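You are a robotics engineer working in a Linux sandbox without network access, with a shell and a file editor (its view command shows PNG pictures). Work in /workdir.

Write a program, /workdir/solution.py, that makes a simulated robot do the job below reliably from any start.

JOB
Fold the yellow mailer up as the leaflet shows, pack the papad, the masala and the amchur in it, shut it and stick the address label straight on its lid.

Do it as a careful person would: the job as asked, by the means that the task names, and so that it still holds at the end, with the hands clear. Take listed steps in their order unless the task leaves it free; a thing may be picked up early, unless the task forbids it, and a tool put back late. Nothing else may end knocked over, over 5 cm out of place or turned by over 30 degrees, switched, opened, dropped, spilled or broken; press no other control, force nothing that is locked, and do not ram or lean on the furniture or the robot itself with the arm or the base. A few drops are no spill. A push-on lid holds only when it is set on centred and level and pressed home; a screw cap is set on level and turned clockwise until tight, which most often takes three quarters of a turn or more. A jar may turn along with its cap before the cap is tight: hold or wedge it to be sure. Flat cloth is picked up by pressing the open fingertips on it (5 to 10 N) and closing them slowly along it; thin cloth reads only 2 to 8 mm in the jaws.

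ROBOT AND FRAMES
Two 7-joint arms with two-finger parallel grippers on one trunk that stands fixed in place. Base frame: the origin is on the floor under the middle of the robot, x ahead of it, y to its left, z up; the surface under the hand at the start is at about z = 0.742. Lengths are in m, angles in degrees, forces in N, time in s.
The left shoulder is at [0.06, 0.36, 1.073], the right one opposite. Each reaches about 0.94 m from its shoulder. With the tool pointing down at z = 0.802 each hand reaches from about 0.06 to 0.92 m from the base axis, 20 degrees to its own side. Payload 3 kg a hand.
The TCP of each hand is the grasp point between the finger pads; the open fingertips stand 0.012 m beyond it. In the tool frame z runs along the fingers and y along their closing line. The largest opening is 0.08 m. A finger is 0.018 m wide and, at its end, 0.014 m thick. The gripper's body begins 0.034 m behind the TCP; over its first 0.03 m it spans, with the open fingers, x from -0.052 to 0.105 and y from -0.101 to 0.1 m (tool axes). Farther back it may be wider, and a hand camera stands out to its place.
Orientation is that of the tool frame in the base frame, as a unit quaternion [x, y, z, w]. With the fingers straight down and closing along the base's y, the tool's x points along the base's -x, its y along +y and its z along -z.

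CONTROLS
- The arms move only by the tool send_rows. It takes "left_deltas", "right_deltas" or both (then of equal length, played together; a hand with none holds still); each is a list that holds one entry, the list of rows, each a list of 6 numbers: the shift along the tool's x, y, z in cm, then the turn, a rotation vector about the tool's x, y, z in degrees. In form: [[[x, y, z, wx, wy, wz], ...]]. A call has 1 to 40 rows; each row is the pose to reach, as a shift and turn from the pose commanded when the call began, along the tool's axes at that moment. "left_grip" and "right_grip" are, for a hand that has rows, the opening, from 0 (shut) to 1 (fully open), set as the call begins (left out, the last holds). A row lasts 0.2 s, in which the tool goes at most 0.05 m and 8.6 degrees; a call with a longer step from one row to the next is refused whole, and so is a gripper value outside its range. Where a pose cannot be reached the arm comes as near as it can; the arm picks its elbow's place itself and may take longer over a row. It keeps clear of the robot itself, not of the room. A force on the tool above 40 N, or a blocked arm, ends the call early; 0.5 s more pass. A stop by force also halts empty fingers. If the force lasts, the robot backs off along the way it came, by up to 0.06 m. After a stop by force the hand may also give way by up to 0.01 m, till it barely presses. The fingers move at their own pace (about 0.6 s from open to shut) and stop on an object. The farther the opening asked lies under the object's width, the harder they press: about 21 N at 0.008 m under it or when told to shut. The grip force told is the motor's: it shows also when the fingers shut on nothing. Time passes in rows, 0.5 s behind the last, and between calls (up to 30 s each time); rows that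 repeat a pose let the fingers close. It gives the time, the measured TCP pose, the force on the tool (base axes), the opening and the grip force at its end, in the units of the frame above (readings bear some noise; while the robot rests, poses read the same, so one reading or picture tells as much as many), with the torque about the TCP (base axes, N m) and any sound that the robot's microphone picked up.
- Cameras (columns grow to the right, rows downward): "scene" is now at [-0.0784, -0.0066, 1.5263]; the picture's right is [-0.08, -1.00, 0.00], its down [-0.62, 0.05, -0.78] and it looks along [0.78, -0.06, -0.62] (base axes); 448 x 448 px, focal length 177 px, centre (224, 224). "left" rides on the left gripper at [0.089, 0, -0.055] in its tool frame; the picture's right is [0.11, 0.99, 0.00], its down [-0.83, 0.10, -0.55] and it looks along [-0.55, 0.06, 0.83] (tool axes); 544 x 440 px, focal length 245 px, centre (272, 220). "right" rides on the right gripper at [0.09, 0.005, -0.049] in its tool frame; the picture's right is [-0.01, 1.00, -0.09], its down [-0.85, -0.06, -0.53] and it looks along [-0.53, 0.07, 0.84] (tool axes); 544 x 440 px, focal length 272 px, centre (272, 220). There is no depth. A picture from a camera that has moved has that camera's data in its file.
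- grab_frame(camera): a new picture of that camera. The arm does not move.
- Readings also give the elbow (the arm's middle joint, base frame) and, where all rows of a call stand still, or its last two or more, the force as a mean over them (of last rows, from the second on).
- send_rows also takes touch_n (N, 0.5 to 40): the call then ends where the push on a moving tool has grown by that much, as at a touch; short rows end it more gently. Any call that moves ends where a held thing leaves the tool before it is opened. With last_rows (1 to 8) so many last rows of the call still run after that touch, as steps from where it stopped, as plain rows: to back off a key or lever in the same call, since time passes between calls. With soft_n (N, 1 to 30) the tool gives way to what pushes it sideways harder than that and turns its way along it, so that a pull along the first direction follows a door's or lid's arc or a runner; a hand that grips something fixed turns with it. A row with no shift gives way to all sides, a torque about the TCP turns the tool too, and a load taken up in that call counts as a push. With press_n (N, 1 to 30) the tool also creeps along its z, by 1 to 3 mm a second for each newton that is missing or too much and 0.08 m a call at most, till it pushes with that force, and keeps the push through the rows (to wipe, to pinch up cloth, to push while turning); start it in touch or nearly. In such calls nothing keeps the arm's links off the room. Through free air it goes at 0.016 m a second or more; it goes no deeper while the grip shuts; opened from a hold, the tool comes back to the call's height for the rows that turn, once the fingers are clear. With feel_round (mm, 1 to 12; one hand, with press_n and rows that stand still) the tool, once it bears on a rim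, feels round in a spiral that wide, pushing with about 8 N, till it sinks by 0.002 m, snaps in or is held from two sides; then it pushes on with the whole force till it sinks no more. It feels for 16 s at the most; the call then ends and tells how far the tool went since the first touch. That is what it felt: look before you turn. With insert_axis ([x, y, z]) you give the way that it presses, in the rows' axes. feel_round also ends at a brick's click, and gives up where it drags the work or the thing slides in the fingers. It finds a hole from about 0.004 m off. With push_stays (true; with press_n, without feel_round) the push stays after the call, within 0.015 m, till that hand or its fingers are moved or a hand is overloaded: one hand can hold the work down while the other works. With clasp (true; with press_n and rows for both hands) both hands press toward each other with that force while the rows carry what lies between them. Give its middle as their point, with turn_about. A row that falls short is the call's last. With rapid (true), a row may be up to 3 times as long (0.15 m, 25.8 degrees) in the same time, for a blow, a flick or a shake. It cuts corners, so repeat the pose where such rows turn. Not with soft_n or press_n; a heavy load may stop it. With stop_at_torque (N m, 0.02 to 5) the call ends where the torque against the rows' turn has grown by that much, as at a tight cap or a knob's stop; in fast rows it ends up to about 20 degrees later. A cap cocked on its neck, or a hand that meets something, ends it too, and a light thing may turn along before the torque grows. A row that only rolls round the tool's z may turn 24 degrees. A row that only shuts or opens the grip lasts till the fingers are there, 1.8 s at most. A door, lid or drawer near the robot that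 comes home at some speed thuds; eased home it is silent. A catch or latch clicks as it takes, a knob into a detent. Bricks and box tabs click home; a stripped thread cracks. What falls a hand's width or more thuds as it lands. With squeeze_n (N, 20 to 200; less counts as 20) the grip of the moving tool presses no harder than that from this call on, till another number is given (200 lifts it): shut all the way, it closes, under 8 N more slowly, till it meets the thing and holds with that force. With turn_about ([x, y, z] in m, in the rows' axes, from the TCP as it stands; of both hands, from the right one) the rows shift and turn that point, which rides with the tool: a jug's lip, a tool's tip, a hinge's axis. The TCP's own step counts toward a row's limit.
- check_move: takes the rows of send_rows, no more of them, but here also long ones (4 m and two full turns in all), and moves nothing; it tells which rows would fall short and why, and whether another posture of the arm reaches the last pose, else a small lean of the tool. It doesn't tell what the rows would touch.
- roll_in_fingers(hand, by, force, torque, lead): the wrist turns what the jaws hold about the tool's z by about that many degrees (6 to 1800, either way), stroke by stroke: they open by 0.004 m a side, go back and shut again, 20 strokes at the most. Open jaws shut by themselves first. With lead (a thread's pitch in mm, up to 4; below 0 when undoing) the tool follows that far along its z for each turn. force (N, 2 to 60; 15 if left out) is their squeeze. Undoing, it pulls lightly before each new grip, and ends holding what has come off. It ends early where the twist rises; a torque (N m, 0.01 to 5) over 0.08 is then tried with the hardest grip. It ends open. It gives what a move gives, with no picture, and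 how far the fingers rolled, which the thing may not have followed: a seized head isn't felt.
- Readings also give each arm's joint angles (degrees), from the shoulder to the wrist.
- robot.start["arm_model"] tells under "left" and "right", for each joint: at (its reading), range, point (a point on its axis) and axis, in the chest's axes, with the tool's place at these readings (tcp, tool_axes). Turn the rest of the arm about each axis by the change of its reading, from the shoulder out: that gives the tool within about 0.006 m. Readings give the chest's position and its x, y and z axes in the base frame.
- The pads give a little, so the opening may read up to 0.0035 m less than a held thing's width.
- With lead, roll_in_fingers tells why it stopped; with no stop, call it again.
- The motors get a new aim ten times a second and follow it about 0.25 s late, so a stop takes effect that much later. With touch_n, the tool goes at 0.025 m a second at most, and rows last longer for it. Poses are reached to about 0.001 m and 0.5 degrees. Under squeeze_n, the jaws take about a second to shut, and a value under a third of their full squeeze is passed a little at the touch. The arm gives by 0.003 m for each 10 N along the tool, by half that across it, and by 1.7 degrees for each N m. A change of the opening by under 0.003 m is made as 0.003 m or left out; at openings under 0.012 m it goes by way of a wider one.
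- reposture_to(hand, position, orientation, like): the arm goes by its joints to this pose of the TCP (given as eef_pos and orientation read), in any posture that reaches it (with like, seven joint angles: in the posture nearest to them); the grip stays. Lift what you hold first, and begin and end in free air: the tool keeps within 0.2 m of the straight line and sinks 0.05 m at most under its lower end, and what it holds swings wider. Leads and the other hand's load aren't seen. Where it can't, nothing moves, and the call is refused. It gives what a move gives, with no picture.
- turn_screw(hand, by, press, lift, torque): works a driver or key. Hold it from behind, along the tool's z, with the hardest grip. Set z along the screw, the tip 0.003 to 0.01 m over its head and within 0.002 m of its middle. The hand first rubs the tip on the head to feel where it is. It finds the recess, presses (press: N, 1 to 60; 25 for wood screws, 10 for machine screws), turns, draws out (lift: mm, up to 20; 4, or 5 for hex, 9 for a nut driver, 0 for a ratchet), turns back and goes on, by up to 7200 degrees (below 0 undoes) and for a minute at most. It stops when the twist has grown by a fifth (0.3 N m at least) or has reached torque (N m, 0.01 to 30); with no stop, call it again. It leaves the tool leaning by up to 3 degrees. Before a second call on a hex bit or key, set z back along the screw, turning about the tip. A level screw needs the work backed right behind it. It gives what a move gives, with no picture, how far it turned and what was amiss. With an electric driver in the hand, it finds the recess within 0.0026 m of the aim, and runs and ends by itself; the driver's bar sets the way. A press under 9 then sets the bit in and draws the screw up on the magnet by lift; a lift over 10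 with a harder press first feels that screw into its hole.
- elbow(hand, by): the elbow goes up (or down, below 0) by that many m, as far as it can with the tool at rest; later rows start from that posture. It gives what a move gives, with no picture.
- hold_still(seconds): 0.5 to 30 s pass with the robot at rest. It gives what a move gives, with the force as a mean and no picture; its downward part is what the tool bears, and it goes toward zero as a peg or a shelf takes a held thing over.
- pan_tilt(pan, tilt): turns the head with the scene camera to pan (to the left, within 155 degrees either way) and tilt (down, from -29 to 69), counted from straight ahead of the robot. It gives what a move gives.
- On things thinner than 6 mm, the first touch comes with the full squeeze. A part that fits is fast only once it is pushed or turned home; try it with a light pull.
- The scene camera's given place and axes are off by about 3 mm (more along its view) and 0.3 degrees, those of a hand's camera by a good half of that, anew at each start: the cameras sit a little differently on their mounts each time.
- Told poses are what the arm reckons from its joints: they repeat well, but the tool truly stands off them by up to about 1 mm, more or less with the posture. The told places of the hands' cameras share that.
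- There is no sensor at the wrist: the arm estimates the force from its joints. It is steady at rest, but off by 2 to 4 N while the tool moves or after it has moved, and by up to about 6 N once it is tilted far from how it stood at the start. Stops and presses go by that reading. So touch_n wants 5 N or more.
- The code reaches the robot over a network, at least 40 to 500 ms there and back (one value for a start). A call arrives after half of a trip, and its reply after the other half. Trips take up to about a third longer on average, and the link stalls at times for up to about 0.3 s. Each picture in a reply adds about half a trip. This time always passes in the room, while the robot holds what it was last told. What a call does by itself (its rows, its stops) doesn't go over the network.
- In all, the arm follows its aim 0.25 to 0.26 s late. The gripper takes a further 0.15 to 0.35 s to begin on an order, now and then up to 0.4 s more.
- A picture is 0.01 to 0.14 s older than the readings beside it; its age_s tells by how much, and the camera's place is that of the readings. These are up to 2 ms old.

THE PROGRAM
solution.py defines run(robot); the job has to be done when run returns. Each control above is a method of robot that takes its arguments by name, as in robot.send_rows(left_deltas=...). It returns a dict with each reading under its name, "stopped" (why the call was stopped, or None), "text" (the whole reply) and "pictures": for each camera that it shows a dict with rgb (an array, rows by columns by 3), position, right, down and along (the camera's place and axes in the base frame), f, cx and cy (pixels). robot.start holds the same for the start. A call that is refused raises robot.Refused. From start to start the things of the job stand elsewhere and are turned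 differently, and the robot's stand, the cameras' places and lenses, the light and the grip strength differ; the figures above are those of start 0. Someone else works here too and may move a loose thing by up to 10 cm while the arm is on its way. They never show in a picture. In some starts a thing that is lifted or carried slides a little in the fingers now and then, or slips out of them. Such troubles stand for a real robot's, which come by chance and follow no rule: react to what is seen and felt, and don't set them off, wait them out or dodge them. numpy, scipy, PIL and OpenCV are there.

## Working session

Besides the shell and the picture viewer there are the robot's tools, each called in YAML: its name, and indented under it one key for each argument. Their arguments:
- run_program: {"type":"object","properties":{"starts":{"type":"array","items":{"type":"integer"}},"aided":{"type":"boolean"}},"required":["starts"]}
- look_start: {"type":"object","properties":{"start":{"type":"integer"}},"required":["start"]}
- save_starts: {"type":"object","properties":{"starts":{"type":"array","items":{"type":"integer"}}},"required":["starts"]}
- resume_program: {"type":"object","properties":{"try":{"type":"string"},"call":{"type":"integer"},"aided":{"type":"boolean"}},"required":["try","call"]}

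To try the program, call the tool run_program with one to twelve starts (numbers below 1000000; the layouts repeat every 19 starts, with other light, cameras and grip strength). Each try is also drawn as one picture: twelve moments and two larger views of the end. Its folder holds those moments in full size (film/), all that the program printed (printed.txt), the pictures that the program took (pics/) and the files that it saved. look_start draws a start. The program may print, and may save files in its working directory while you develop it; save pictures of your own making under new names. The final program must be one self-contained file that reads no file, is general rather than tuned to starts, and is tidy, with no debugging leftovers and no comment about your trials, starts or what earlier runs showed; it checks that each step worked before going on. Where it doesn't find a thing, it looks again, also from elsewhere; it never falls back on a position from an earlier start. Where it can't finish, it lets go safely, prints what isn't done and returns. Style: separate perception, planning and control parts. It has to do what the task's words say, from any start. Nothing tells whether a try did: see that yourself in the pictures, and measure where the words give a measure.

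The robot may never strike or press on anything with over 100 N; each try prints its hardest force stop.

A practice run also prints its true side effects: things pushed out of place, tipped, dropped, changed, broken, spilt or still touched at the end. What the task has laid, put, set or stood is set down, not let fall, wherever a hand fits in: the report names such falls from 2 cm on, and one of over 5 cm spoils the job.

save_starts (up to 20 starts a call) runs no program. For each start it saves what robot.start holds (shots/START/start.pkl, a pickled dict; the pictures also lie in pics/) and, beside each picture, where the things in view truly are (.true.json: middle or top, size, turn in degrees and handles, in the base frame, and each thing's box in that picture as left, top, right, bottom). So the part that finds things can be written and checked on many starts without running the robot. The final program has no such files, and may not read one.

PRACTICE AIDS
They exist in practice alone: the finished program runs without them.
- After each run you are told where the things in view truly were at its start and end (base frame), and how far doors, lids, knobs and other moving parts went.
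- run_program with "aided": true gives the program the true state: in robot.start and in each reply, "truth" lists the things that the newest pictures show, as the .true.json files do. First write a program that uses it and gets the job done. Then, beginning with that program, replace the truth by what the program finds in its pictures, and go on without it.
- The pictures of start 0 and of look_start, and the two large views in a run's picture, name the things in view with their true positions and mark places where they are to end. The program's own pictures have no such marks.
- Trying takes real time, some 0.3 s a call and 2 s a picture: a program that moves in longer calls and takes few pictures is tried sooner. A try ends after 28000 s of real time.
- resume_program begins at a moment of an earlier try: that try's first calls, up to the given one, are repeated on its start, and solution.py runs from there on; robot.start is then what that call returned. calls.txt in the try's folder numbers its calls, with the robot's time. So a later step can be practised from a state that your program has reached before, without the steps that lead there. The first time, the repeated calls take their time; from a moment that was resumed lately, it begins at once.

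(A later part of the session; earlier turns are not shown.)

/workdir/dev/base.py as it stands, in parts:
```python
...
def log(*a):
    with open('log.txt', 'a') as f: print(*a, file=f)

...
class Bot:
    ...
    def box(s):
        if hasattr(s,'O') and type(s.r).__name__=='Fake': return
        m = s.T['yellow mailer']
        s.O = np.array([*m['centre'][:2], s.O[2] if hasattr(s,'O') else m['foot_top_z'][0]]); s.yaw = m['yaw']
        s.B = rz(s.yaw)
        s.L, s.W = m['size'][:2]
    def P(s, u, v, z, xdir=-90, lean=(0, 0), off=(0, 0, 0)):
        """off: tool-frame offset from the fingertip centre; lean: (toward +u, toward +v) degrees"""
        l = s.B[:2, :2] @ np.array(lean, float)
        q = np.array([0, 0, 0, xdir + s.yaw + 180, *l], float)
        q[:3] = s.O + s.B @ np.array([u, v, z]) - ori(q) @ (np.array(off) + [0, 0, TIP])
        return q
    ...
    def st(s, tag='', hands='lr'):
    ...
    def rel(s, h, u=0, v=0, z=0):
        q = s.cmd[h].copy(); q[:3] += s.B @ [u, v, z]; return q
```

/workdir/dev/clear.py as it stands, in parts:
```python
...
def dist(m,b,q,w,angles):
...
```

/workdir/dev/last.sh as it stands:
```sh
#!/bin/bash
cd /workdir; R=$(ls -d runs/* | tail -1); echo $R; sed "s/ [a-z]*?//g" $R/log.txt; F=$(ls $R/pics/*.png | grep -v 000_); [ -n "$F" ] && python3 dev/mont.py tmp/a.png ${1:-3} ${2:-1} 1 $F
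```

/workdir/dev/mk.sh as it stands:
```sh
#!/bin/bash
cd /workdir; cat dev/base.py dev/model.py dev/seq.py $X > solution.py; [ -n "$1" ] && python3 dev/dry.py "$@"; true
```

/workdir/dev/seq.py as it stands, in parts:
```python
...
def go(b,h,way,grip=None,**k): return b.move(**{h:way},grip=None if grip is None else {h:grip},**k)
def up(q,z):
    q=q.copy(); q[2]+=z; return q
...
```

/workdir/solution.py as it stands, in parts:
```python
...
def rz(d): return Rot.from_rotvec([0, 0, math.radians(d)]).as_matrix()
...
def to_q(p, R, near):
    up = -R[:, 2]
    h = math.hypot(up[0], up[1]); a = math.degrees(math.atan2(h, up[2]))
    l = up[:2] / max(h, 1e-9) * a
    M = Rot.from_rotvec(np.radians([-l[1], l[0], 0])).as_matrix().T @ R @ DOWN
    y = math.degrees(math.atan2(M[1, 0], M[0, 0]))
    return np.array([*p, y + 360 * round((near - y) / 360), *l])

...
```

```bash
cd /workdir && cat dev/dry.py dev/clear.py dev/kin.py dev/mont.py dev/raw.py; tail -22 runs/036_start3/log.txt; ls runs/036_start3 runs/036_start3/pics runs/038_start3/pics runs/037_start3/pics
```

```text
"""dry run: python3 dev/dry.py START [raw.jsonl index]"""
import sys, pickle, json, os, numpy as np, importlib.util
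sys.path.insert(0,'/workdir/dev')
from scipy.spatial.transform import Rotation as Rot
import kin
class Fake:
    class Refused(Exception): pass
    def __init__(s, n, raw=None):
        s.start = pickle.load(open(f'/workdir/shots/{n}/start.pkl','rb'))
        s.start['truth'] = json.load(open(f'/workdir/shots/{n}/pics/000_scene.true.json'))['things']
        if raw: s.start.update(raw)
        s.j = {h: np.array(s.start[h+'_joint angles']) for h in ('left','right')}
        s.p = {h: (np.array(s.start[h+'_eef_pos']), Rot.from_quat(s.start[h+'_orientation']).as_matrix()) for h in s.j}
        s.w = {h: s.start[h+'_gripper_width'] for h in s.j}; s.n = 0; s.t = 0
    def reply(s):
        r = dict(stopped=None, text='', truth=s.start['truth'], time=s.t)
        for h in s.j:
            r.update({h+'_eef_pos': list(s.p[h][0]), h+'_orientation': list(Rot.from_matrix(s.p[h][1]).as_quat()), h+'_force':[0,0,0], h+'_ft_torque':[0,0,0], h+'_gripper_width': s.w[h], h+'_joint angles': list(s.j[h])})
        return r
    def hold_still(s, seconds): s.t += seconds; return s.reply()
    def grab_frame(s, camera): return dict(pictures=s.start['pictures'], truth=s.start['truth'])
    def send_rows(s, **a):
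        s.n += 1
        hs = [h for h in s.j if h+'_deltas' in a]; p0 = dict(s.p); best=(9,''); bad=set(); near={}
        for h in hs: s.w[h] = a.get(h+'_grip', s.w[h]/0.08)*0.08
        N=len(a[hs[0]+'_deltas'][0]); s.t += N*0.2+0.8
        for i in range(N):
            for h in hs:
                row = np.array(a[h+'_deltas'][0][i]); p,R = p0[h]
                s.p[h] = (p+R@row[:3]/100, R@Rot.from_rotvec(np.radians(row[3:])).as_matrix())
                j, e = kin.ik(h, s.j[h], *s.p[h], it=30)
                if e>0.002: bad.add(h+' unreachable')
                else: s.j[h]=j
                rg=np.array(kin.AM[h]['range']); m=np.minimum(s.j[h]-rg[:,0],rg[:,1]-s.j[h])
                if m.min()<6: bad.add(f'{h} j{m.argmin()+1}')
            if hasattr(getattr(s,'bot',None),'H') and (i%2==0 or i==N-1):
                import clear,types; m=types.SimpleNamespace(**s.env); b=s.bot
                for h in hs:
                    for k,d in clear.dist(m,b,m.to_q(*s.p[h],0),s.w[h],b.A).items():
                        if d<0.004 and (k[0][0]!='f' or k[1] in ('lid','flap','wing+','wing-','back')) and d<near.get((h[0],)+k,(1,))[0]: near[(h[0],)+k]=(d,i)
            if i%3==0 or i==N-1:
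                d = kin.pairs(kin.parts('left',s.j['left'],s.w['left']), kin.parts('right',s.j['right'],s.w['right']))
                k=min(d,key=d.get); best=min(best,(d[k],f'{k} row {i}/{N}'))
        if os.environ.get('J') and s.n%int(os.environ['J'])==0: print(s.n,*[(s.j[h].round().astype(int).tolist(),round(kin.fk(h,s.j[h])[2][3][2],2)) for h in s.j])
        bad|={f"{'/'.join(k)} {d*1000:.0f}@{i};" for k,(d,i) in near.items()}
        if best[0]<0.018 or bad:
            f=sys._getframe(2)
            while f.f_code.co_name in ('go','move'): f=f.f_back
            print(f'call {s.n} {f.f_code.co_name}+{f.f_lineno-f.f_code.co_firstlineno}: {best[0]*1000:.0f} {best[1]}', *bad)
        return s.reply()
if __name__=='__main__':
    raw=None
    if len(sys.argv)>2:
        rs=[json.loads(l) for l in open(sys.argv[2]+'/raw.jsonl')]; raw=rs[int(sys.argv[3])]
    spec=importlib.util.spec_from_file_location('sol','/workdir/solution.py'); m=importlib.util.module_from_spec(spec); spec.loader.exec_module(m)
    os.makedirs('/workdir/tmp/dry',exist_ok=True); os.chdir('/workdir/tmp/dry'); os.system('rm -f log.txt raw.jsonl')
    r=Fake(int(sys.argv[1]),raw); m.run(r); print('time',round(r.t), 'calls', r.n)
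"""distance of hand parts to the mailer's panels (dry runs only)"""
import numpy as np, cv2, kin
def dist(m,b,q,w,angles):
    R=m.ori(q); out={}
    parts=dict(kin.HANDP); f=kin.fingers(w); parts['f+']=(f[:len(f)//2],0); parts['f-']=(f[len(f)//2:],0)
    skip={k for k,a in angles.items() if a is None}
    for k,v in m.flat_panels(b.L,b.W,b.H).items():
        if v[0] in skip: skip.add(k)
    for name,(poly,n) in m.folded_panels(b.L,b.W,b.H,{k:a or 0 for k,a in angles.items()}).items():
        if name in skip: continue
        e1=m.unit(poly[1]-poly[0]); E=np.array([e1,np.cross(n,e1),n]); P2=((poly-poly[0])@E.T)[:,:2]
        for k,(v,r) in parts.items():
            X=(((v@R.T+q[:3])-b.O)@b.B-poly[0])@E.T
            A=P2[None]; D=np.roll(P2,-1,0)[None]-A; Y=X[:,None,:2]-A
            t=np.clip((Y*D).sum(2)/(D*D).sum(2),0,1); de=np.linalg.norm(Y-t[...,None]*D,axis=2).min(1)
            cr=D[...,0]*Y[...,1]-D[...,1]*Y[...,0]; de[(cr>=0).all(1)|(cr<=0).all(1)]=0
            out[k,name]=np.hypot(de,X[:,2]).min()-r-0.0015
    for k,(v,r) in parts.items(): out[k,'table']=(v@R.T+q[:3])[:,2].min()-r-b.O[2]
    return out
def report(m,b,tag,items,lim=0.008):
    best={}
    for i,(q,w,a) in enumerate(items):
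        for k,d in dist(m,b,q,w,a).items():
            if d<best.get(k,(lim,))[0]: best[k]=(d,i)
    print(tag,len(items),'; '.join(f'{k[0]}/{k[1]} {d*1000:.0f}@{i}' for k,(d,i) in best.items()))
import pickle, numpy as np, math
from scipy.spatial.transform import Rotation as Rot
from base import ori, to_q, rz, TIP
AM = pickle.load(open('/workdir/shots/0/start.pkl','rb'))['arm_model']
def rod(a,t):
    K=np.array([[0,-a[2],a[1]],[a[2],0,-a[0]],[-a[1],a[0],0]]); return np.eye(3)+math.sin(t)*K+(1-math.cos(t))*K@K
def fk(h,j):
    m=AM[h]; R=np.eye(3); t=np.array([0,0,1.0731]); pts=[];axs=[]
    for i in range(7):
        p=np.array(m['point'][i]);a=np.array(m['axis'][i]);a/=np.linalg.norm(a)
        pts.append(R@p+t);axs.append(R@a)
        Ri=rod(a,math.radians(j[i]-m['at'][i])); t=t+R@(p-Ri@p); R=R@Ri
    return R@np.array(m['tcp'])+t, R@np.array(m['tool_axes']).T, np.array(pts), np.array(axs)
def ik(h,j,p,R,it=12,w=np.ones(7),j0=None,k=0):
    j=np.array(j,float); rg=np.array(AM[h]['range'])
    for _ in range(it):
        P,Q,pts,axs=fk(h,j)
        e=np.r_[p-P,Rot.from_matrix(R@Q.T).as_rotvec()]
        if np.abs(e).max()<2e-4: break
        J=np.vstack([np.cross(axs,P-pts).T,axs.T])*w
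        Ji=J.T@np.linalg.inv(J@J.T+1e-4*np.eye(6))
        d=w*(Ji@e)
        if k: d+=(np.eye(7)-Ji@J)@np.radians(j0-j)*k
        j=np.clip(j+np.degrees(d)*min(1,0.3/np.abs(d).max()),rg[:,0],rg[:,1])
    return j, np.abs(e).max()

def grid(lo,hi,s=0.01):
    g=np.stack(np.meshgrid(*[np.linspace(a,b,max(1,int(math.ceil((b-a)/s))+1)) for a,b in zip(lo,hi)],indexing='ij'),-1).reshape(-1,3)
    on=(np.isclose(g,lo)|np.isclose(g,hi)).any(1); return g[on]
def seg(a,b,n=8): return np.linspace(a,b,n)
HANDP={'body':(grid([-0.012,-0.090,-0.10],[0.012,0.090,-0.044]),0.010),
 'belly':(grid([-0.012,-0.075,-0.085],[0.012,0.075,-0.075]),0.014),
 'box':(grid([-0.052,-0.017,-0.082],[-0.03,0.017,-0.044]),0.0),
 'cam':(np.array([[0.094,0,-0.063]]),0.02),
 'brk':(seg([0.03,0,-0.09],[0.09,0,-0.065]),0.007),
 'l7':(seg([0,0,-0.13],[0,0,-0.2]),0.045),
 'pilot':(seg([0,0,-0.135],[-0.035,-0.035,-0.128]),0.022)}
def fingers(w):
    o=[]
    for s in (1,-1):
        f=np.vstack([grid([-0.009,0,-0.005],[0.009,0.014,0.0127],0.005),grid([-0.01,0.012,-0.034],[0.01,0.026,-0.02],0.005),grid([-0.0095,0.012,-0.013],[0.0095,0.02,-0.012],0.005)])
        f[:,1]=(f[:,1]+w/2)*s; o.append(f)
    return np.vstack(o)
def parts(h,j,w=None):
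    p,R,pts,axs=fk(h,j)
    o={k:(v@R.T+p,r) for k,(v,r) in HANDP.items()}
    top=p-R[:,2]*0.207
    o['l6']=(np.vstack([seg(top-R[:,2]*0.01,pts[5])]),0.05)
    f=axs[4]*np.sign(axs[4]@(pts[5]-pts[3]))
    o['l5']=(seg(pts[5]-f*0.36,pts[5]-f*0.22),0.055)
    for nm,sg in (('l5a',SG[h]),):
        o[nm]=(np.vstack([seg(pts[5]+sg*axs[5]*0.075-f*0.0,pts[5]+sg*axs[5]*0.06-f*0.2)]),0.035)
        o[nm+'h']=(seg(pts[5],pts[5]+sg*axs[5]*0.075),0.052)
    o['l5m']=(seg(pts[5]-f*0.22,pts[5]),0.052)
    if w is not None: o['fing']=(fingers(w)@R.T+p,0)
    return o
SG={'left':-1,'right':-1}
from scipy.spatial.distance import cdist
def pairs(A,B): return {(a,b):cdist(A[a][0],B[b][0]).min()-A[a][1]-B[b][1] for a in A for b in B}
import sys, cv2, numpy as np, glob, os
# usage: mont.py out cols scale rot files...
out, cols, scale, rot = sys.argv[1], int(sys.argv[2]), float(sys.argv[3]), int(sys.argv[4])
ims=[]
for f in sys.argv[5:]:
    im=cv2.imread(f)
    if rot and 'scene' not in f and 'film' not in f: im=cv2.rotate(im,cv2.ROTATE_180)
    im=cv2.resize(im,None,fx=scale,fy=scale,interpolation=cv2.INTER_CUBIC if scale>1 else cv2.INTER_AREA)
    cv2.putText(im,os.path.basename(f)[:-4],(3,14),0,0.5,(0,255,0),1)
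    ims.append(im)
H=max(i.shape[0] for i in ims);W=max(i.shape[1] for i in ims)
rows=(len(ims)+cols-1)//cols
M=np.zeros((rows*H,cols*W,3),np.uint8)
for k,i in enumerate(ims): M[k//cols*H:k//cols*H+i.shape[0],k%cols*W:k%cols*W+i.shape[1]]=i
cv2.imwrite(out,M)
import sys,json,numpy as np
rs=[json.loads(l) for l in open(sys.argv[1]+'/raw.jsonl')]
for i in range(int(sys.argv[2]),int(sys.argv[3])+1):
    r=rs[i]; m=[t for t in r.get('truth',[]) if t['name']=='yellow mailer']
    print(i,m and (m[0]['centre'],m[0]['yaw']),*[(r.get(h+'_eef_pos'),r.get(h+'_force')) for h in ('left','right')],[v for k,v in r.items() if 'hardest' in k])
[78] held l:-114.8,-19.5,23.5 F-0.1,0.3,0.2 w80 M-0,-2,1 y1 t0 | b? f? lfe=132 l? rbe=77 rfe=79
[79] rel M-0,-1,1 y1 t0 | b? f? lfe=77 l? rbe=77 rfe=79
[82] edge -0.1 l:-187.1,61.2,15.9 F-5.6,-1.7,1.5 w80 M0,0,1 y0 t0 | b? f? lfe? l? rbe=77 rfe=79
[83] ear25 l:-183.6,39.1,19.2 F-3.5,-2.3,4.6 w80 M0,0,1 y0 t0 | b? f? lbe=24 lfe=76 l? rbe=77 rfe=79
[84] ear61 l:-164.0,16.2,20.3 F-1.1,-1.7,1.8 w80 M0,1,1 y0 t0 | b? f? lbe=60 lfe=76 l? rbe=77 rfe=79
[85] ear138 l:-114.5,20.7,20.4 F-1.4,-2.5,0.2 w80 M0,1,1 y0 t0 | b? f? lbe=131 lfe=76 l? rbe=77 rfe=79
[86] held l:-114.6,20.8,20.5 F-1.4,-2.5,0.3 w80 M0,1,1 y0 t0 | b? f? lbe=130 lfe=76 l? rbe=77 rfe=79
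[87] rel M0,1,1 y0 t0 | b? f? lbe=76 lfe=76 l? rbe=77 rfe=79
[91] on wall r:93.9,-37.6,50.7 F1.1,-2.0,6.4 w80 M0,0,1 y0 t0 | b? f=80 lbe? lfe? l? rbe=77 rfe=79
[92] on wall r:93.5,-28.7,51.1 F4.1,-1.9,19.0 w80 M0,0,1 y0 t0 | b? f=88 lbe? lfe? l? rbe=77 rfe=79
[93] touch l:-248.0,-21.9,0.2 F1.6,-1.9,4.0 w44 M0,0,1 y0 t0 | b? f=88 lbe? lfe? l? rbe=77 rfe=79
[94] edge 0.9 l:-240.2,-22.4,0.6 F-2.7,0.7,-0.5 w44 M0,0,1 y0 t0 | b? f=88 lbe? lfe? l? rbe=77 rfe=79
[95] p72 l:-204.5,-21.7,43.8 F-2.1,0.9,1.3 w44 r:93.5,-28.8,51.0 F3.2,-2.0,18.6 w80 M0,0,1 y0 t0 | b? f=88 lbe? lfe? li=52 lt=20 l? rbe=77 rfe=79
[96] lo45 l:-154.8,-22.3,80.9 F-1.8,1.0,-0.2 w44 M0,0,1 y0 t0 | b? f=88 lbe? lfe=83 li=46 lo=44 lt=19 l? rbe=77 rfe=79
[97] lo90 l:-84.8,-21.5,77.6 F-0.5,1.5,3.2 w44 M0,1,1 y0 t0 | b? f? lbe=89 lfe=89 li=46 lo=89 lt=18 l? rbe=77 rfe=79
[98] be90 l:-77.2,-21.6,64.3 F-3.2,1.4,2.9 w44 M0,1,1 y0 t0 | b? f=88 lbe=91 lfe=90 li=66 lo=90 lt=25 l? rbe=77 rfe=79
[99] be115 l:-73.2,-21.9,49.3 F0.6,0.8,2.7 w44 M0,1,1 y0 t0 | b? f=88 lbe=91 lfe=90 li=89 lo=90 lt=25 l? rbe=77 rfe=79
[100] be140 l:-76.1,-22.0,28.8 F1.8,0.5,1.6 w44 M0,1,1 y0 t0 | b? f=88 lbe=89 lfe=89 li=116 lo=89 lt=24 l? rbe=77 rfe=79
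[102] w0.028 l:-76.2,-21.9,25.3 F3.5,0.8,4.2 w28 M-1,1,1 y0 t0 | b? f=88 lbe=90 lfe=90 li=125 lo=90 lt=25 l? rbe=77 rfe=79
[103] w0.016 l:-81.5,-21.9,24.9 F3.7,0.1,4.0 w18 M-2,0,1 y0 t0 | b? f=88 lbe=90 lfe=90 li=123 lo=90 lt=40 l? rbe=77 rfe=79
[104] w0 l:-85.3,-21.9,23.8 F0.9,-1.1,2.4 w10 M-2,0,1 y0 t0 | b? f=88 lbe=90 lfe=90 li=124 lo=91 lt=52 l? rbe=77 rfe=79
[106] open l:-84.5,-21.6,23.7 F3.8,1.8,3.5 w32 M-2,0,1 y0 t0 | b? f=88 lbe=90 lfe=90 li=120 lo=90 lt=38 l? rbe=77 rfe=79
runs/036_start3:
calls.txt
film
film.png
log.txt
pics
printed.txt
raw.jsonl
solution.py

runs/036_start3/pics:
000_left.json
000_left.png
000_right.json
000_right.png
000_scene.json
000_scene.png
132_left.json
132_left.png
136_left.json
136_left.png

runs/037_start3/pics:
143_right.json
143_right.png

runs/038_start3/pics:
144_right.json
144_right.png
```

```bash
cd /workdir && cat runs/037_start3/log.txt runs/038_start3/log.txt; python3 - <<'E'
import json
L=[json.loads(l) for l in open('runs/036_start3/raw.jsonl')]
print(len(L))
r=L[-3]
for k,v in r.items():
    if k!='truth': print(k,v)
for t in r['truth']: print(t)
E
```

```text
[1] w0.015 z0.021 l:-81.6,-22.3,23.0 F10.0,-2.2,6.0 w16 M-1,0,1 y0 t0 | f=88 lbe=90 lfe=90 li=123 lo=90 lt=44 rbe=77 rfe=79
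[2] w0.015 z0.018 l:-81.9,-22.2,22.6 F7.6,-4.5,12.4 w16 M-1,0,1 y0 t0 | f=87 lbe=90 lfe=90 li=122 lo=90 lt=45 rbe=77 rfe=79
[3] w0 z0.018 l:-85.4,-22.1,20.6 F0.1,-3.4,12.1 w9 M-1,0,1 y0 t0 | f=87 lbe=90 lfe=90 li=124 lo=90 lt=55 rbe=77 rfe=79
[4] w0 z0.016 l:-85.5,-22.0,20.4 F0.5,-3.9,13.0 w9 M-1,0,1 y0 t0 | f=87 lbe=90 lfe=90 li=123 lo=90 lt=56 rbe=77 rfe=79
[5] w0 z0.014 l:-85.6,-21.9,20.3 F-0.8,-6.9,18.9 w9 M-1,0,1 y0 t0 | f=87 lbe=90 lfe=90 li=122 lo=90 lt=57 rbe=77 rfe=79
[6] w0 z0.012 l:-85.6,-21.8,20.2 F-2.1,-8.5,23.9 w9 M-1,0,1 y0 t0 | f=87 lbe=90 lfe=90 li=122 lo=90 lt=57 rbe=77 rfe=79
[7] w0 z0.01 l:-85.5,-21.8,20.1 F-4.2,-9.8,31.1 w9 M-1,0,1 y0 t0 | f=87 lbe=90 lfe=90 li=122 lo=90 lt=58 rbe=77 rfe=79
[9] open l:-85.1,-21.2,20.8 F2.2,0.8,2.0 w24 M-1,0,1 y0 t0 | f=87 lbe=90 lfe=90 li=118 lo=90 lt=49 rbe=77 rfe=79
[10] up l:-85.5,-21.7,18.7 F1.8,0.9,1.0 w24 M-1,0,1 y0 t0 | f=87 lbe=90 lfe=90 li=120 lo=90 lt=50 rbe=77 rfe=79
STOP in row 8 (left hand): the held thing left the tool; the commanded pose is now the measured one
[1] w0.022 z0.018 l:-78.3,-21.9,22.0 F-0.8,-0.9,2.1 w24 M-1,0,1 y0 t0 | b=75 f=86 lfe=90 li=121 lo=90 lt=36 rbe=77 rfe=79
[2] w0.022 z0.014 l:-78.7,-21.0,18.8 F0.4,-1.6,10.3 w23 M-1,0,1 y0 t0 | b=76 f=86 lfe=90 li=121 lo=90 lt=38 rbe=77 rfe=79
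[3] w0.022 z0.011 l:-78.4,-20.8,16.8 F0.1,-0.4,12.8 w24 M-1,0,1 y0 t0 | b=76 f=86 lfe=90 li=121 lo=90 lt=39 rbe=77 rfe=79
[4] w0.017 z0.01 l:-80.2,-20.8,16.5 F-0.5,-2.0,14.6 w19 M-1,0,1 y0 t0 | b=77 f=85 lfe=90 li=123 lo=90 lt=42 rbe=77 rfe=79
[5] w0.0125 z0.01 l:-82.1,-20.7,16.2 F1.3,-1.0,12.7 w15 M-1,0,1 y0 t0 | b? f=85 lfe=90 li=124 lo=90 lt=46 rbe=77 rfe=79
[6] w0.0125 z0.007 l:-82.7,-20.7,16.0 F-3.0,-4.2,22.8 w14 M-1,0,1 y0 t0 | b? f=85 lfe=90 li=123 lo=90 lt=48 rbe=77 rfe=79
[7] w0 z0.007 l:-84.9,-20.4,15.5 F-5.1,-4.8,19.3 w9 M-1,0,1 y0 t0 | b? f=85 lfe=90 li=124 lo=91 lt=54 rbe=77 rfe=79
[9] open l:-84.7,-20.5,15.9 F2.6,0.0,0.9 w24 M-1,0,1 y0 t0 | b? f=85 lfe=90 li=119 lo=90 lt=50 rbe=77 rfe=79
[10] up l:-84.7,-21.1,26.4 F2.8,-0.4,-1.8 w24 M-4,-1,1 y1 t0 | b? f=84 lfe=89 li=116 lo=90 lt=45 rbe=77 rfe=79
107
stopped None
time 296.2
left_eef_pos [0.5192, 0.0856, 0.7742]
left_orientation [-0.035, 0.999, 0.0, 0.001]
left_force [-1.0, -1.0, 2.4]
left_mean force [-1.05, -2.26, 3.02]
left_ft_torque [0.17, -0.06, 0.02]
left_gripper_width 0.0099
left_finger_force 32.4
left_joint angles [23.4, 29.8, 6.4, 128.6, -8.7, 21.9, 41.1]
left_elbow [0.266, 0.2608, 1.306]
right_eef_pos [0.5225, -0.0962, 0.8007]
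right_orientation [-0.29, 0.942, 0.124, 0.115]
right_force [-1.5, -1.9, 17.8]
right_mean force [-1.76, -2.03, 17.76]
right_ft_torque [0.43, 0.27, 0.17]
right_gripper_width 0.08
right_finger_force 0.0
right_joint angles [-3.1, 29.2, 28.3, 138.9, -3.7, 0.6, -10.0]
right_elbow [0.2789, -0.3331, 1.314]
left joints allow a turn about the tool's z of [290.0, -120.0]
chest position [-0.0003, 0.0003, 1.0729]
chest axes [[1.0, 0.0, 0.0004], [0.0, 1.0, 0.0], [-0.0004, 0.0, 1.0]]
head pan, tilt [6.6, 40.5]
{'name': 'yellow mailer', 'centre': [0.547, 0.004, 0.739], 'size': [0.177, 0.106, 0.003], 'yaw': -86.0, 'tilt': 0, 'foot_top_z': [0.737, 0.741]}
{'name': 'papad', 'centre': [0.458, 0.416, 0.747], 'size': [0.083, 0.039, 0.019], 'yaw': 4.0, 'tilt': 0, 'foot_top_z': [0.737, 0.756]}
{'name': 'yellow mailer inside', 'top': [0.552, 0.004, 0.74], 'size': [0.132, 0.079], 'yaw': -86.0}
{'name': 'masala', 'centre': [0.639, 0.458, 0.747], 'size': [0.07, 0.037, 0.019], 'yaw': 0.0, 'tilt': 0, 'foot_top_z': [0.737, 0.757]}
{'name': 'amchur', 'centre': [0.612, 0.359, 0.747], 'size': [0.062, 0.041, 0.02], 'yaw': 178.0, 'tilt': 0, 'foot_top_z': [0.737, 0.757]}
{'name': 'address label', 'centre': [0.703, -0.347, 0.813], 'size': [0.05, 0.075, 0.0], 'yaw': -51.0, 'tilt': 0, 'foot_top_z': [0.812, 0.813]}
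{'name': 'yellow mailer left front ear', 'centre': [0.51, 0.086, 0.766], 'handles': [[0.528, 0.088, 0.763]], 'moves': 'turns', 'axis': [0.04, 0.0, -1.0], 'pivot': [0.487, 0.085, 0.767], 'now': 90.0, 'shut_open': [90.0, 0.0]}
{'name': 'yellow mailer left inner wall', 'centre': [0.542, 0.085, 0.772], 'handles': [[0.542, 0.084, 0.752]], 'moves': 'turns', 'axis': [1.0, 0.07, 0.0], 'pivot': [0.541, 0.086, 0.799], 'now': 124.3, 'shut_open': [90.0, 0.0]}
{'name': 'yellow mailer left outer wall', 'centre': [0.541, 0.092, 0.767], 'moves': 'turns', 'axis': [1.0, 0.07, 0.0], 'pivot': [0.541, 0.092, 0.739], 'now': 90.6, 'shut_open': [90.0, 0.0]}
{'name': 'yellow mailer left wall top', 'centre': [0.541, 0.089, 0.797], 'moves': 'turns', 'axis': [1.0, 0.07, 0.0], 'pivot': [0.541, 0.091, 0.795], 'now': 52.1, 'shut_open': [90.0, 0.0]}
{'name': 'yellow mailer right front ear', 'centre': [0.523, -0.088, 0.766], 'handles': [[0.54, -0.09, 0.763]], 'moves': 'turns', 'axis': [-0.04, 0.0, 1.0], 'pivot': [0.5, -0.085, 0.767], 'now': 79.4, 'shut_open': [90.0, 0.0]}
{'name': 'yellow mailer left back ear', 'centre': [0.578, 0.091, 0.77], 'handles': [[0.561, 0.09, 0.771]], 'moves': 'turns', 'axis': [0.25, 0.02, 0.97], 'pivot': [0.601, 0.093, 0.767], 'now': 90.0, 'shut_open': [90.0, 0.0]}
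{'name': 'yellow mailer right outer wall', 'centre': [0.556, -0.112, 0.739], 'moves': 'turns', 'axis': [-1.0, -0.07, 0.0], 'pivot': [0.554, -0.085, 0.739], 'now': 0.0, 'shut_open': [90.0, 0.0]}
{'name': 'yellow mailer right back ear', 'centre': [0.592, -0.084, 0.77], 'handles': [[0.575, -0.089, 0.771]], 'moves': 'turns', 'axis': [-0.25, -0.02, -0.97], 'pivot': [0.614, -0.077, 0.767], 'now': 77.0, 'shut_open': [90.0, 0.0]}
{'name': 'yellow mailer right wall top', 'centre': [0.558, -0.144, 0.739], 'moves': 'turns', 'axis': [-1.0, -0.07, 0.0], 'pivot': [0.558, -0.14, 0.739], 'now': -0.1, 'shut_open': [90.0, 0.0]}
{'name': 'yellow mailer front wall', 'centre': [0.494, 0.0, 0.766], 'moves': 'turns', 'axis': [-0.07, 1.0, 0.0], 'pivot': [0.495, 0.0, 0.739], 'now': 87.8, 'shut_open': [90.0, 0.0]}
```

```bash
cd /workdir && python3 dev/mont.py tmp/a.png 2 1.4 1 runs/036_start3/pics/132_left.png runs/036_start3/pics/136_left.png runs/037_start3/pics/143_right.png runs/038_start3/pics/144_right.png
```

```text
(no output)
```

View /workdir/tmp/a.png

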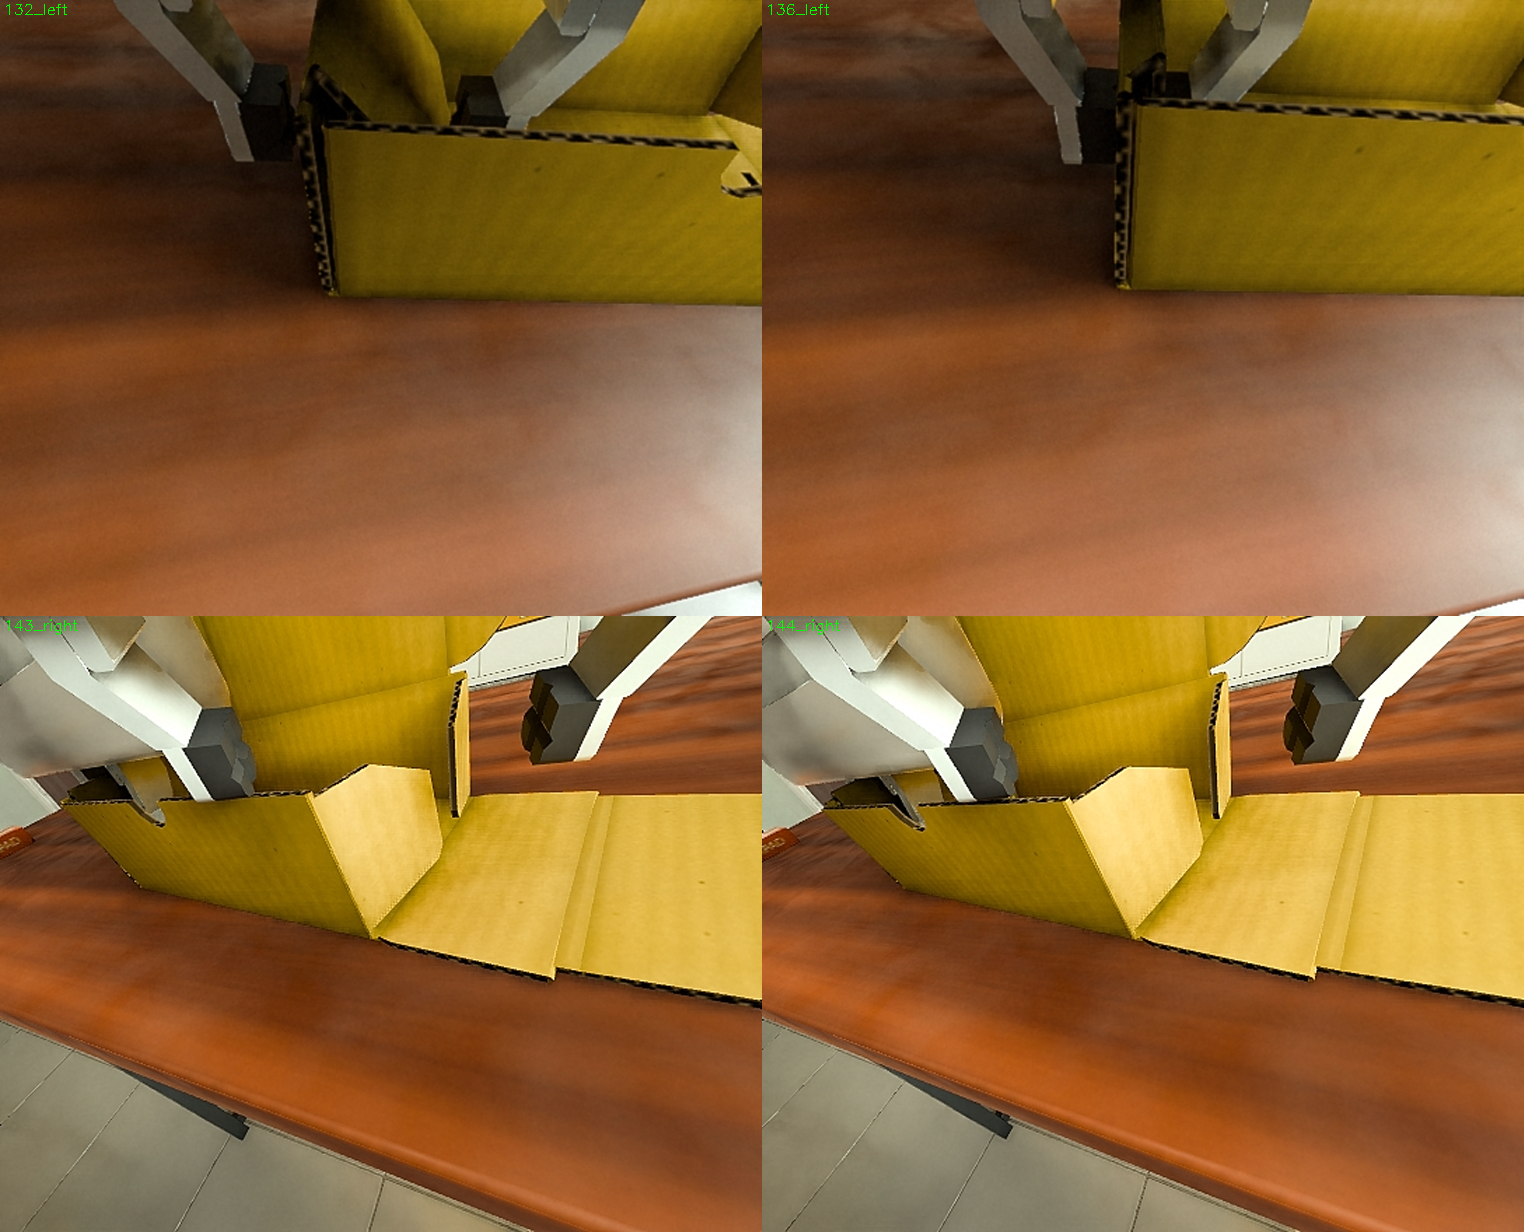

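```bash
cd /workdir && python3 - <<'E'
import json
for run in ('033_start3','036_start3'):
    L=[json.loads(l) for l in open(f'runs/{run}/raw.jsonl')]
    print(run,len(L))
    for i,r in enumerate(L):
        T={t['name'].replace('yellow mailer ',''):t for t in r.get('truth',[])}
        if 'back wall' in T or 'right back ear' in T:
            import math
            e=T.get('right back ear') or T.get('left back ear')
            ax=e['axis'] if e else None
            if i>20 and i<62: print(i,r.get('time'),T.get('back wall',{}).get('now'),T.get('lid',{}).get('now'),T.get('front wall',{}).get('now'),ax and round(math.degrees(math.atan2(abs(ax[2]),math.hypot(*ax[:2]))),1))
E
sed -n 1,60p runs/033_start3/calls.txt | cut -c1-150 | tail -25
```

```text
033_start3 49
21 54.8 0.1 None 137.8 0.0
22 66.5 0.1 None 139.0 0.0
23 69.3 0.1 -0.0 82.5 0.0
24 71.7 0.1 -0.0 82.5 0.0
26 80.5 0.0 None 82.5 0.0
27 82.7 0.0 None 82.5 0.0
28 86.1 -0.0 0.0 82.5 0.0
29 87.7 0.1 0.0 82.5 0.0
30 88.7 0.0 -0.0 82.5 0.0
31 92.7 27.7 12.5 82.5 27.4
32 95.8 8.0 0.3 82.5 8.0
33 101.8 78.4 9.5 82.5 78.3
34 107.2 33.9 0.9 82.5 34.0
35 110.8 None 0.9 None 34.0
36 115.2 None 0.9 None 34.0
37 117.3 None 0.8 None 33.5
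38 124.7 None None None 42.1
39 136.5 None None None 40.7
40 142.7 None 3.8 None 81.7
41 144.5 81.7 None 82.5 81.7
42 146.5 None 3.8 82.5 81.7
43 150.3 None None None 81.7
44 153.7 None None None 81.7
45 155.4 None None None 81.7
46 157.2 None None None 81.7
47 161.2 None None None 76.6
036_start3 107
21 54.9 0.1 None 137.6 0.0
22 66.7 0.1 None 138.8 0.0
23 69.5 0.1 -0.0 82.5 0.0
24 71.8 0.1 -0.0 82.5 0.0
26 80.6 0.0 None 82.4 0.0
27 82.8 0.0 None 82.4 0.0
28 86.4 0.0 -0.0 82.4 0.0
29 87.9 0.0 -0.0 82.4 0.0
30 88.9 0.0 -0.0 82.4 0.0
31 92.9 27.1 13.3 82.4 27.4
32 96.1 7.7 0.2 82.4 7.4
33 102.1 78.6 9.7 82.4 78.8
34 107.5 33.9 0.9 82.4 34.0
35 111.1 None 0.9 None 34.0
36 115.5 None 0.9 None 34.0
37 117.7 None 0.6 None 32.8
38 125.1 None None None 41.8
39 136.9 None None None 40.6
40 143.1 None 4.7 None 81.7
41 144.8 81.6 None 82.4 81.7
42 146.8 None 4.7 82.4 81.7
43 150.6 None None None 81.7
44 154.1 None None None 81.7
45 155.9 None None None 81.7
46 157.6 None None None 81.7
47 162.6 None None None 76.1
49 168.2 None None None 76.1
51 174.1 76.3 None 82.1 76.1
52 176.7 76.3 None 82.1 76.1
55 182.2 None None None 76.1
56 183.8 None None None 76.1
57 186.2 None None None 76.1
58 191.9 None None None 76.1
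59 193.9 None None None 76.1
61 198.3 None None None 76.1
24 71.7 s send_rows
25 76.0 s send_rows
26 80.5 s send_rows
27 82.7 s send_rows
28 86.1 s send_rows
29 87.7 s send_rows
30 88.7 s send_rows
31 92.7 s send_rows
32 95.8 s send_rows
33 101.8 s send_rows
34 107.2 s send_rows
35 110.8 s send_rows
36 115.2 s send_rows
37 117.3 s send_rows
38 124.7 s send_rows
39 136.5 s hold_still
40 142.7 s send_rows
41 144.5 s send_rows
42 146.5 s send_rows
43 150.3 s send_rows
44 153.7 s send_rows
45 155.4 s send_rows
46 157.2 s send_rows
47 161.2 s send_rows
48 163.2 s send_rows
```

```bash
cd /workdir && X= dev/mk.sh && python3 - <<'E'
import json,sys,types,numpy as np
sys.path.insert(0,'dev'); sys.path.insert(0,'.')
import solution as m, clear, kin
L=[json.loads(l) for l in open('runs/036_start3/raw.jsonl')]
for i in (45,46,47,48):
    r=L[i]; T={t['name'].replace('yellow mailer ',''):t for t in r.get('truth',[])}
    t=T.get('yellow mailer')
    print(i,t and (t['centre'],t['yaw'],t['tilt']),r['left_force'],r['right_force'],[ (k,v['now']) for k,v in T.items() if 'now' in v])
    if not t: continue
    b=types.SimpleNamespace(L=0.177,W=0.106,H=0.056,O=np.array([*t['centre'][:2],0.7377]),B=m.rz(t['yaw']))
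    for h in m.HANDS:
        q=m.to_q(np.array(r[h+'_eef_pos']),m.Rot.from_quat(r[h+'_orientation']).as_matrix(),0)
        d=clear.dist(m,b,q,r[h+'_gripper_width'],dict(front=82,back=82,lid=4))
        print(h,[(k,round(v*1000)) for k,v in sorted(d.items(),key=lambda x:x[1]) if v<0.03 and k[0][0]!='f'])
E
```

```text
45 ([0.509, 0.028, 0.739], -56.0, 0) [0.8, 0.8, 0.3] [2.0, -1.6, 2.1] [('left inner wall', -0.0), ('right inner wall', 0.1), ('right wall top', -0.1), ('left wall top', 0.1), ('right outer wall', 0.0), ('left outer wall', 0.3), ('left back ear', -1.3), ('right back ear', -1.3), ('right front ear', -1.0), ('left front ear', -1.0)]
left []
right [(('pilot', 'wing+'), 29)]
46 ([0.509, 0.028, 0.739], -56.0, 0) [-0.2, 0.7, 8.6] [1.0, -2.4, 7.3] [('right inner wall', 0.1), ('left inner wall', -0.0), ('right wall top', -0.1), ('left wall top', 0.0), ('right outer wall', 0.0), ('left outer wall', -0.0), ('left back ear', -1.3), ('right front ear', -1.0), ('right back ear', -1.3), ('left front ear', -1.0)]
left []
right [(('pilot', 'wing+'), 28)]
47 ([0.545, 0.002, 0.739], -86.0, 0) [-5.0, 0.9, 7.9] [1.0, -2.8, 9.7] [('right inner wall', 0.0), ('left inner wall', 0.0), ('right wall top', -0.0), ('left wall top', -0.0), ('left outer wall', 0.0), ('right outer wall', 0.0), ('left back ear', -1.3), ('right front ear', -1.0), ('right back ear', -1.3), ('left front ear', -1.0)]
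left [(('box', 'wing-'), 29), (('body', 'back ear-'), 29)]
right []
48 ([0.545, 0.002, 0.739], -86.0, 0) [0.0, -0.7, -0.5] [-0.2, 0.7, 0.6] [('left lid wing', 1.4), ('right inner wall', 0.0), ('left inner wall', 0.0), ('left wall top', -0.0), ('right wall top', -0.0), ('left back ear', -1.3), ('right front ear', -1.0), ('left outer wall', -0.0), ('right lid wing', 0.0), ('right outer wall', 0.0)]
left []
right []
```

```bash
cd /workdir && cat > dev/x.py <<'E'
def bw(b):
    e=b.T['right back ear']['axis']; log('   back',round(math.degrees(math.atan2(abs(e[2]),-(b.B.T@e)[1])),1), 'right back ear' in b.fresh)
def run(robot):
    b = Bot(robot); b.box(); b.H=0.056; b.O[2]=0.7377; P=b.P; h='left'; s=-1; a0=b.L/2
    b.A={'front':85,'back':78,'lid':4,'back ear+':77,'front ear+':79,'outer-':None}
    Q=lambda v,z: P(0.096,v,z,-90,(8,-12),(0,0.047,0))
    go(b,'right',[up(b.cmd['right'],0.025),Q(0.014,0.07),Q(0.014,0.053)]); b.st('over'); bw(b)
    go(b,'right',Q(0.008,0.048),step=0.003); b.st('ear'); bw(b)
    go(b,'right',Q(0.003,0.044),step=0.003); b.st('ear'); bw(b)
    for w,z in ((0.016,0.022),(0,0.022),(0,0.019),(0,0.016),(0,0.013)):
        go(b,h,b.P(s*(a0+0.002-max(w,0.0106)/2),-0.022,z),w/0.08,step=0.002,hold=3); b.st(f'w{w} z{z}',h[0]); bw(b)
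    go(b,h,b.cmd[h],0.3,hold=2); b.st('open',h[0])
    go(b,h,b.rel(h,z=0.02),hold=2); b.st('up',h[0])
E
X=dev/x.py dev/mk.sh 3 runs/036_start3 102
```

```text
call 1 run+4: 13 ('body', 'body') row 3/11
time 18 calls 10
```

resume_program:
  try: "runs/036_start3"
  call: 102
  aided: true

```text
start 3: the program ran to its end; ended at 311 s after 10 calls; force stops 0; side effects: parcel right back ear is still touched; parcel left side is still touched; parcel left inner is still touched; picture: runs/039_start3/film.png
truly, at the start (base frame, m): yellow mailer middle [0.543, 0.049, 0.739], turned -89.0 degrees; papad middle [0.458, 0.416, 0.747], turned 4.0 degrees; yellow mailer inside top [0.547, 0.049, 0.74], turned -89.0 degrees; masala middle [0.639, 0.458, 0.747], turned 0.0 degrees; amchur middle [0.612, 0.359, 0.747], turned 178.0 degrees; address label middle [0.703, -0.347, 0.813], turned -51.0 degrees; yellow mailer right inner wall middle [0.546, -0.129, 0.739], turned to -0.0 degrees (shut 90.0, open 0.0); yellow mailer right wall top middle [0.546, -0.098, 0.739], turned to -0.0 degrees (shut 90.0, open 0.0); yellow mailer right outer wall middle [0.545, -0.067, 0.739], turned to -0.0 degrees (shut 90.0, open 0.0); yellow mailer right back ear middle [0.624, -0.058, 0.739], turned to 0.0 degrees (shut 90.0, open 0.0); yellow mailer right front ear middle [0.466, -0.06, 0.739], turned to -0.0 degrees (shut 90.0, open 0.0); yellow mailer right lid wing middle [0.705, -0.046, 0.739], turned to 0.0 degrees (shut 90.0, open 0.0); yellow mailer back wall middle [0.624, 0.05, 0.739], turned to -0.0 degrees (shut 90.0, open 0.0); yellow mailer front wall middle [0.463, 0.048, 0.739], turned to 0.0 degrees (shut 90.0, open 0.0); yellow mailer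 lid middle [0.703, 0.052, 0.739], turned to -0.0 degrees (shut 90.0, open 0.0); label feeder middle [0.738, -0.319, 0.775], turned -51.0 degrees
truly, at the end (base frame, m): yellow mailer middle [0.548, 0.013, 0.745], turned -86.0 degrees; papad middle [0.458, 0.416, 0.747], turned 4.0 degrees; yellow mailer inside top [0.553, 0.013, 0.746], turned -86.0 degrees; masala middle [0.639, 0.458, 0.747], turned 0.0 degrees; amchur middle [0.612, 0.359, 0.747], turned 178.0 degrees; yellow mailer left front ear middle [0.51, 0.094, 0.779], turned to 89.3 degrees (shut 90.0, open 0.0); yellow mailer left inner wall middle [0.543, 0.085, 0.785], turned to 113.2 degrees (shut 90.0, open 0.0); yellow mailer left outer wall middle [0.542, 0.1, 0.778], turned to 88.7 degrees (shut 90.0, open 0.0); yellow mailer left wall top middle [0.543, 0.096, 0.808], turned to 45.1 degrees (shut 90.0, open 0.0); yellow mailer right wall top middle [0.559, -0.134, 0.739], turned to 0.3 degrees (shut 90.0, open 0.0); yellow mailer right inner wall middle [0.561, -0.165, 0.739], turned to 0.1 degrees (shut 90.0, open 0.0); yellow mailer right outer wall middle [0.557, -0.103, 0.739], turned to 3.2 degrees (shut 90.0, open 0.0); yellow mailer right back ear middle [0.586, -0.077, 0.766], turned to 76.2 degrees (shut 90.0, open 0.0); yellow mailer right front ear middle [0.522, -0.081, 0.768], turned to 78.5 degrees (shut 90.0, open 0.0); yellow mailer front wall middle [0.493, 0.007, 0.773], turned to 84.4 degrees (shut 90.0, open 0.0); yellow mailer right lid wing middle [0.607, -0.087, 0.846], turned to 0.0 degrees (shut 90.0, open 0.0)
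truly, parts that move: yellow mailer right inner wall turns from 90 (shut) to 0 (open) degrees: -0 at the start, -0 to 0.1 on the way, 0.1 at the end; yellow mailer right wall top turns from 90 (shut) to 0 (open) degrees: -0 at the start, -0.1 to 0.3 on the way, 0.3 at the end; yellow mailer right outer wall turns from 90 (shut) to 0 (open) degrees: -0 at the start, -0 to 3.2 on the way, 3.2 at the end; yellow mailer right back ear turns from 90 (shut) to 0 (open) degrees: 0 at the start, 0 to 77.2 on the way, 76.2 at the end; yellow mailer right front ear turns from 90 (shut) to 0 (open) degrees: -0 at the start, -0 to 79.4 on the way, 78.5 at the end; yellow mailer right lid wing turns from 90 (shut) to 0 (open) degrees: 0 at the start, 0 to 0 on the way, 0 at the end; yellow mailer back wall turns from 90 (shut) to 0 (open) degrees: -0 at the start, -0 to 74.4 on the way, 74.4 at the end; yellow mailer front wall turns from 90 (shut) to 0 (open) degrees: 0 at the start, 0 to 88.1 on the way, 84.4 at the end
```

```bash
cd /workdir && dev/last.sh
```

```text
runs/039_start3
[1] over l:-76.0,-22.8,24.6 F0.7,1.3,2.7 w28 r:143.2,14.4,42.8 F3.0,-1.7,6.4 w80 M-1,0,1 y0 t0 | f=86 lfe=90 li=124 lo=90 lt=26 rbe=77 rfe=79
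   back 74.8 True
[2] ear l:-76.4,-22.8,23.8 F0.4,1.3,1.6 w28 r:143.2,8.3,36.7 F1.0,-1.6,4.2 w80 M-1,1,1 y1 t0 | f=85 lfe=89 li=129 lo=89 lt=23 rbe=77 rfe=79
   back 84.8 True
[3] ear l:-76.2,-22.7,23.8 F0.7,0.9,1.0 w28 r:143.9,3.6,32.9 F2.1,2.3,3.6 w80 M-1,1,1 y1 t0 | f=85 lfe=89 li=129 lo=89 lt=22 rbe=76 rfe=79
   back 90.0 True
[4] w0.016 z0.022 l:-82.3,-21.7,21.9 F2.5,-0.5,4.3 w16 M-2,1,1 y0 t0 | f=85 lfe=90 li=129 lo=90 lt=37 rbe=76 rfe=79
   back 90.0 True
[5] w0 z0.022 l:-86.6,-21.4,21.0 F1.0,1.5,1.4 w9 M-2,1,1 y0 t0 | f=85 lfe=90 li=123 lo=91 lt=56 rbe=76 rfe=79
   back 90.0 True
[6] w0 z0.019 l:-86.4,-21.4,20.8 F-0.4,-1.0,7.9 w9 M-2,1,1 y0 t0 | f=85 lfe=90 li=121 lo=90 lt=58 rbe=76 rfe=79
   back 90.6 True
[7] w0 z0.016 l:-86.3,-21.3,20.8 F-2.3,-4.0,16.0 w9 M-2,1,1 y0 t0 | f=85 lfe=90 li=121 lo=90 lt=59 rbe=76 rfe=79
   back 90.6 True
[8] w0 z0.013 l:-86.2,-21.2,20.7 F-4.2,-4.0,22.8 w9 M-2,1,1 y0 t0 | f=85 lfe=90 li=120 lo=90 lt=59 rbe=76 rfe=79
   back 90.6 True
[9] open l:-86.4,-20.6,20.6 F1.5,0.8,0.3 w24 M-8,2,1 y0 t0 | f=84 lfe=89 li=113 lo=89 lt=46 rbe=74 rfe=78
[10] up l:-85.7,-21.7,31.3 F0.7,0.5,0.1 w24 M-10,1,7 y0 t3 | f=84 lfe=89 li=113 lo=89 lt=45 rbe=76 rfe=78 ro=3ls: cannot access 'runs/039_start3/pics/*.png': No such file or directory
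```

```bash
cd /workdir && cat > dev/x.py <<'E'
def bw(b):
    e=b.T['right back ear']['axis']; log('   back',round(math.degrees(math.atan2(abs(e[2]),-(b.B.T@e)[1])),1), 'right back ear' in b.fresh)
def run(robot):
    b = Bot(robot); b.box(); b.H=0.056; b.O[2]=0.7377; P=b.P; h='left'; s=-1; a0=b.L/2
    b.A={'front':85,'back':78,'lid':4,'back ear+':77,'front ear+':79,'outer-':None}
    Q=lambda v,z: P(0.096,v,z,-90,(8,-12),(0,0.047,0))
    go(b,'right',[up(b.cmd['right'],0.025),Q(0.014,0.07),Q(0.014,0.053)]); b.st('over'); bw(b)
    go(b,'right',Q(0.008,0.048),step=0.003); b.st('ear'); bw(b)
    go(b,'right',Q(0.003,0.044),step=0.003); b.st('ear'); bw(b)
    for w,z in ((0.022,0.018),(0.022,0.013),(0.022,0.009),(0.022,0.006),(0.016,0.006),(0.0125,0.006),(0,0.006)):
        go(b,h,b.P(s*(a0+0.003-max(w,0.0106)/2),-0.022,z),w/0.08,step=0.002,hold=3); b.st(f'w{w} z{z}',h[0]); bw(b)
    go(b,h,b.cmd[h],0.3,hold=2); b.st('open',h[0])
    go(b,h,b.rel(h,z=0.02),hold=2); b.st('up',h[0])
E
X=dev/x.py dev/mk.sh 3 runs/036_start3 102
```

```text
call 1 run+4: 13 ('body', 'body') row 3/11
time 22 calls 12
```

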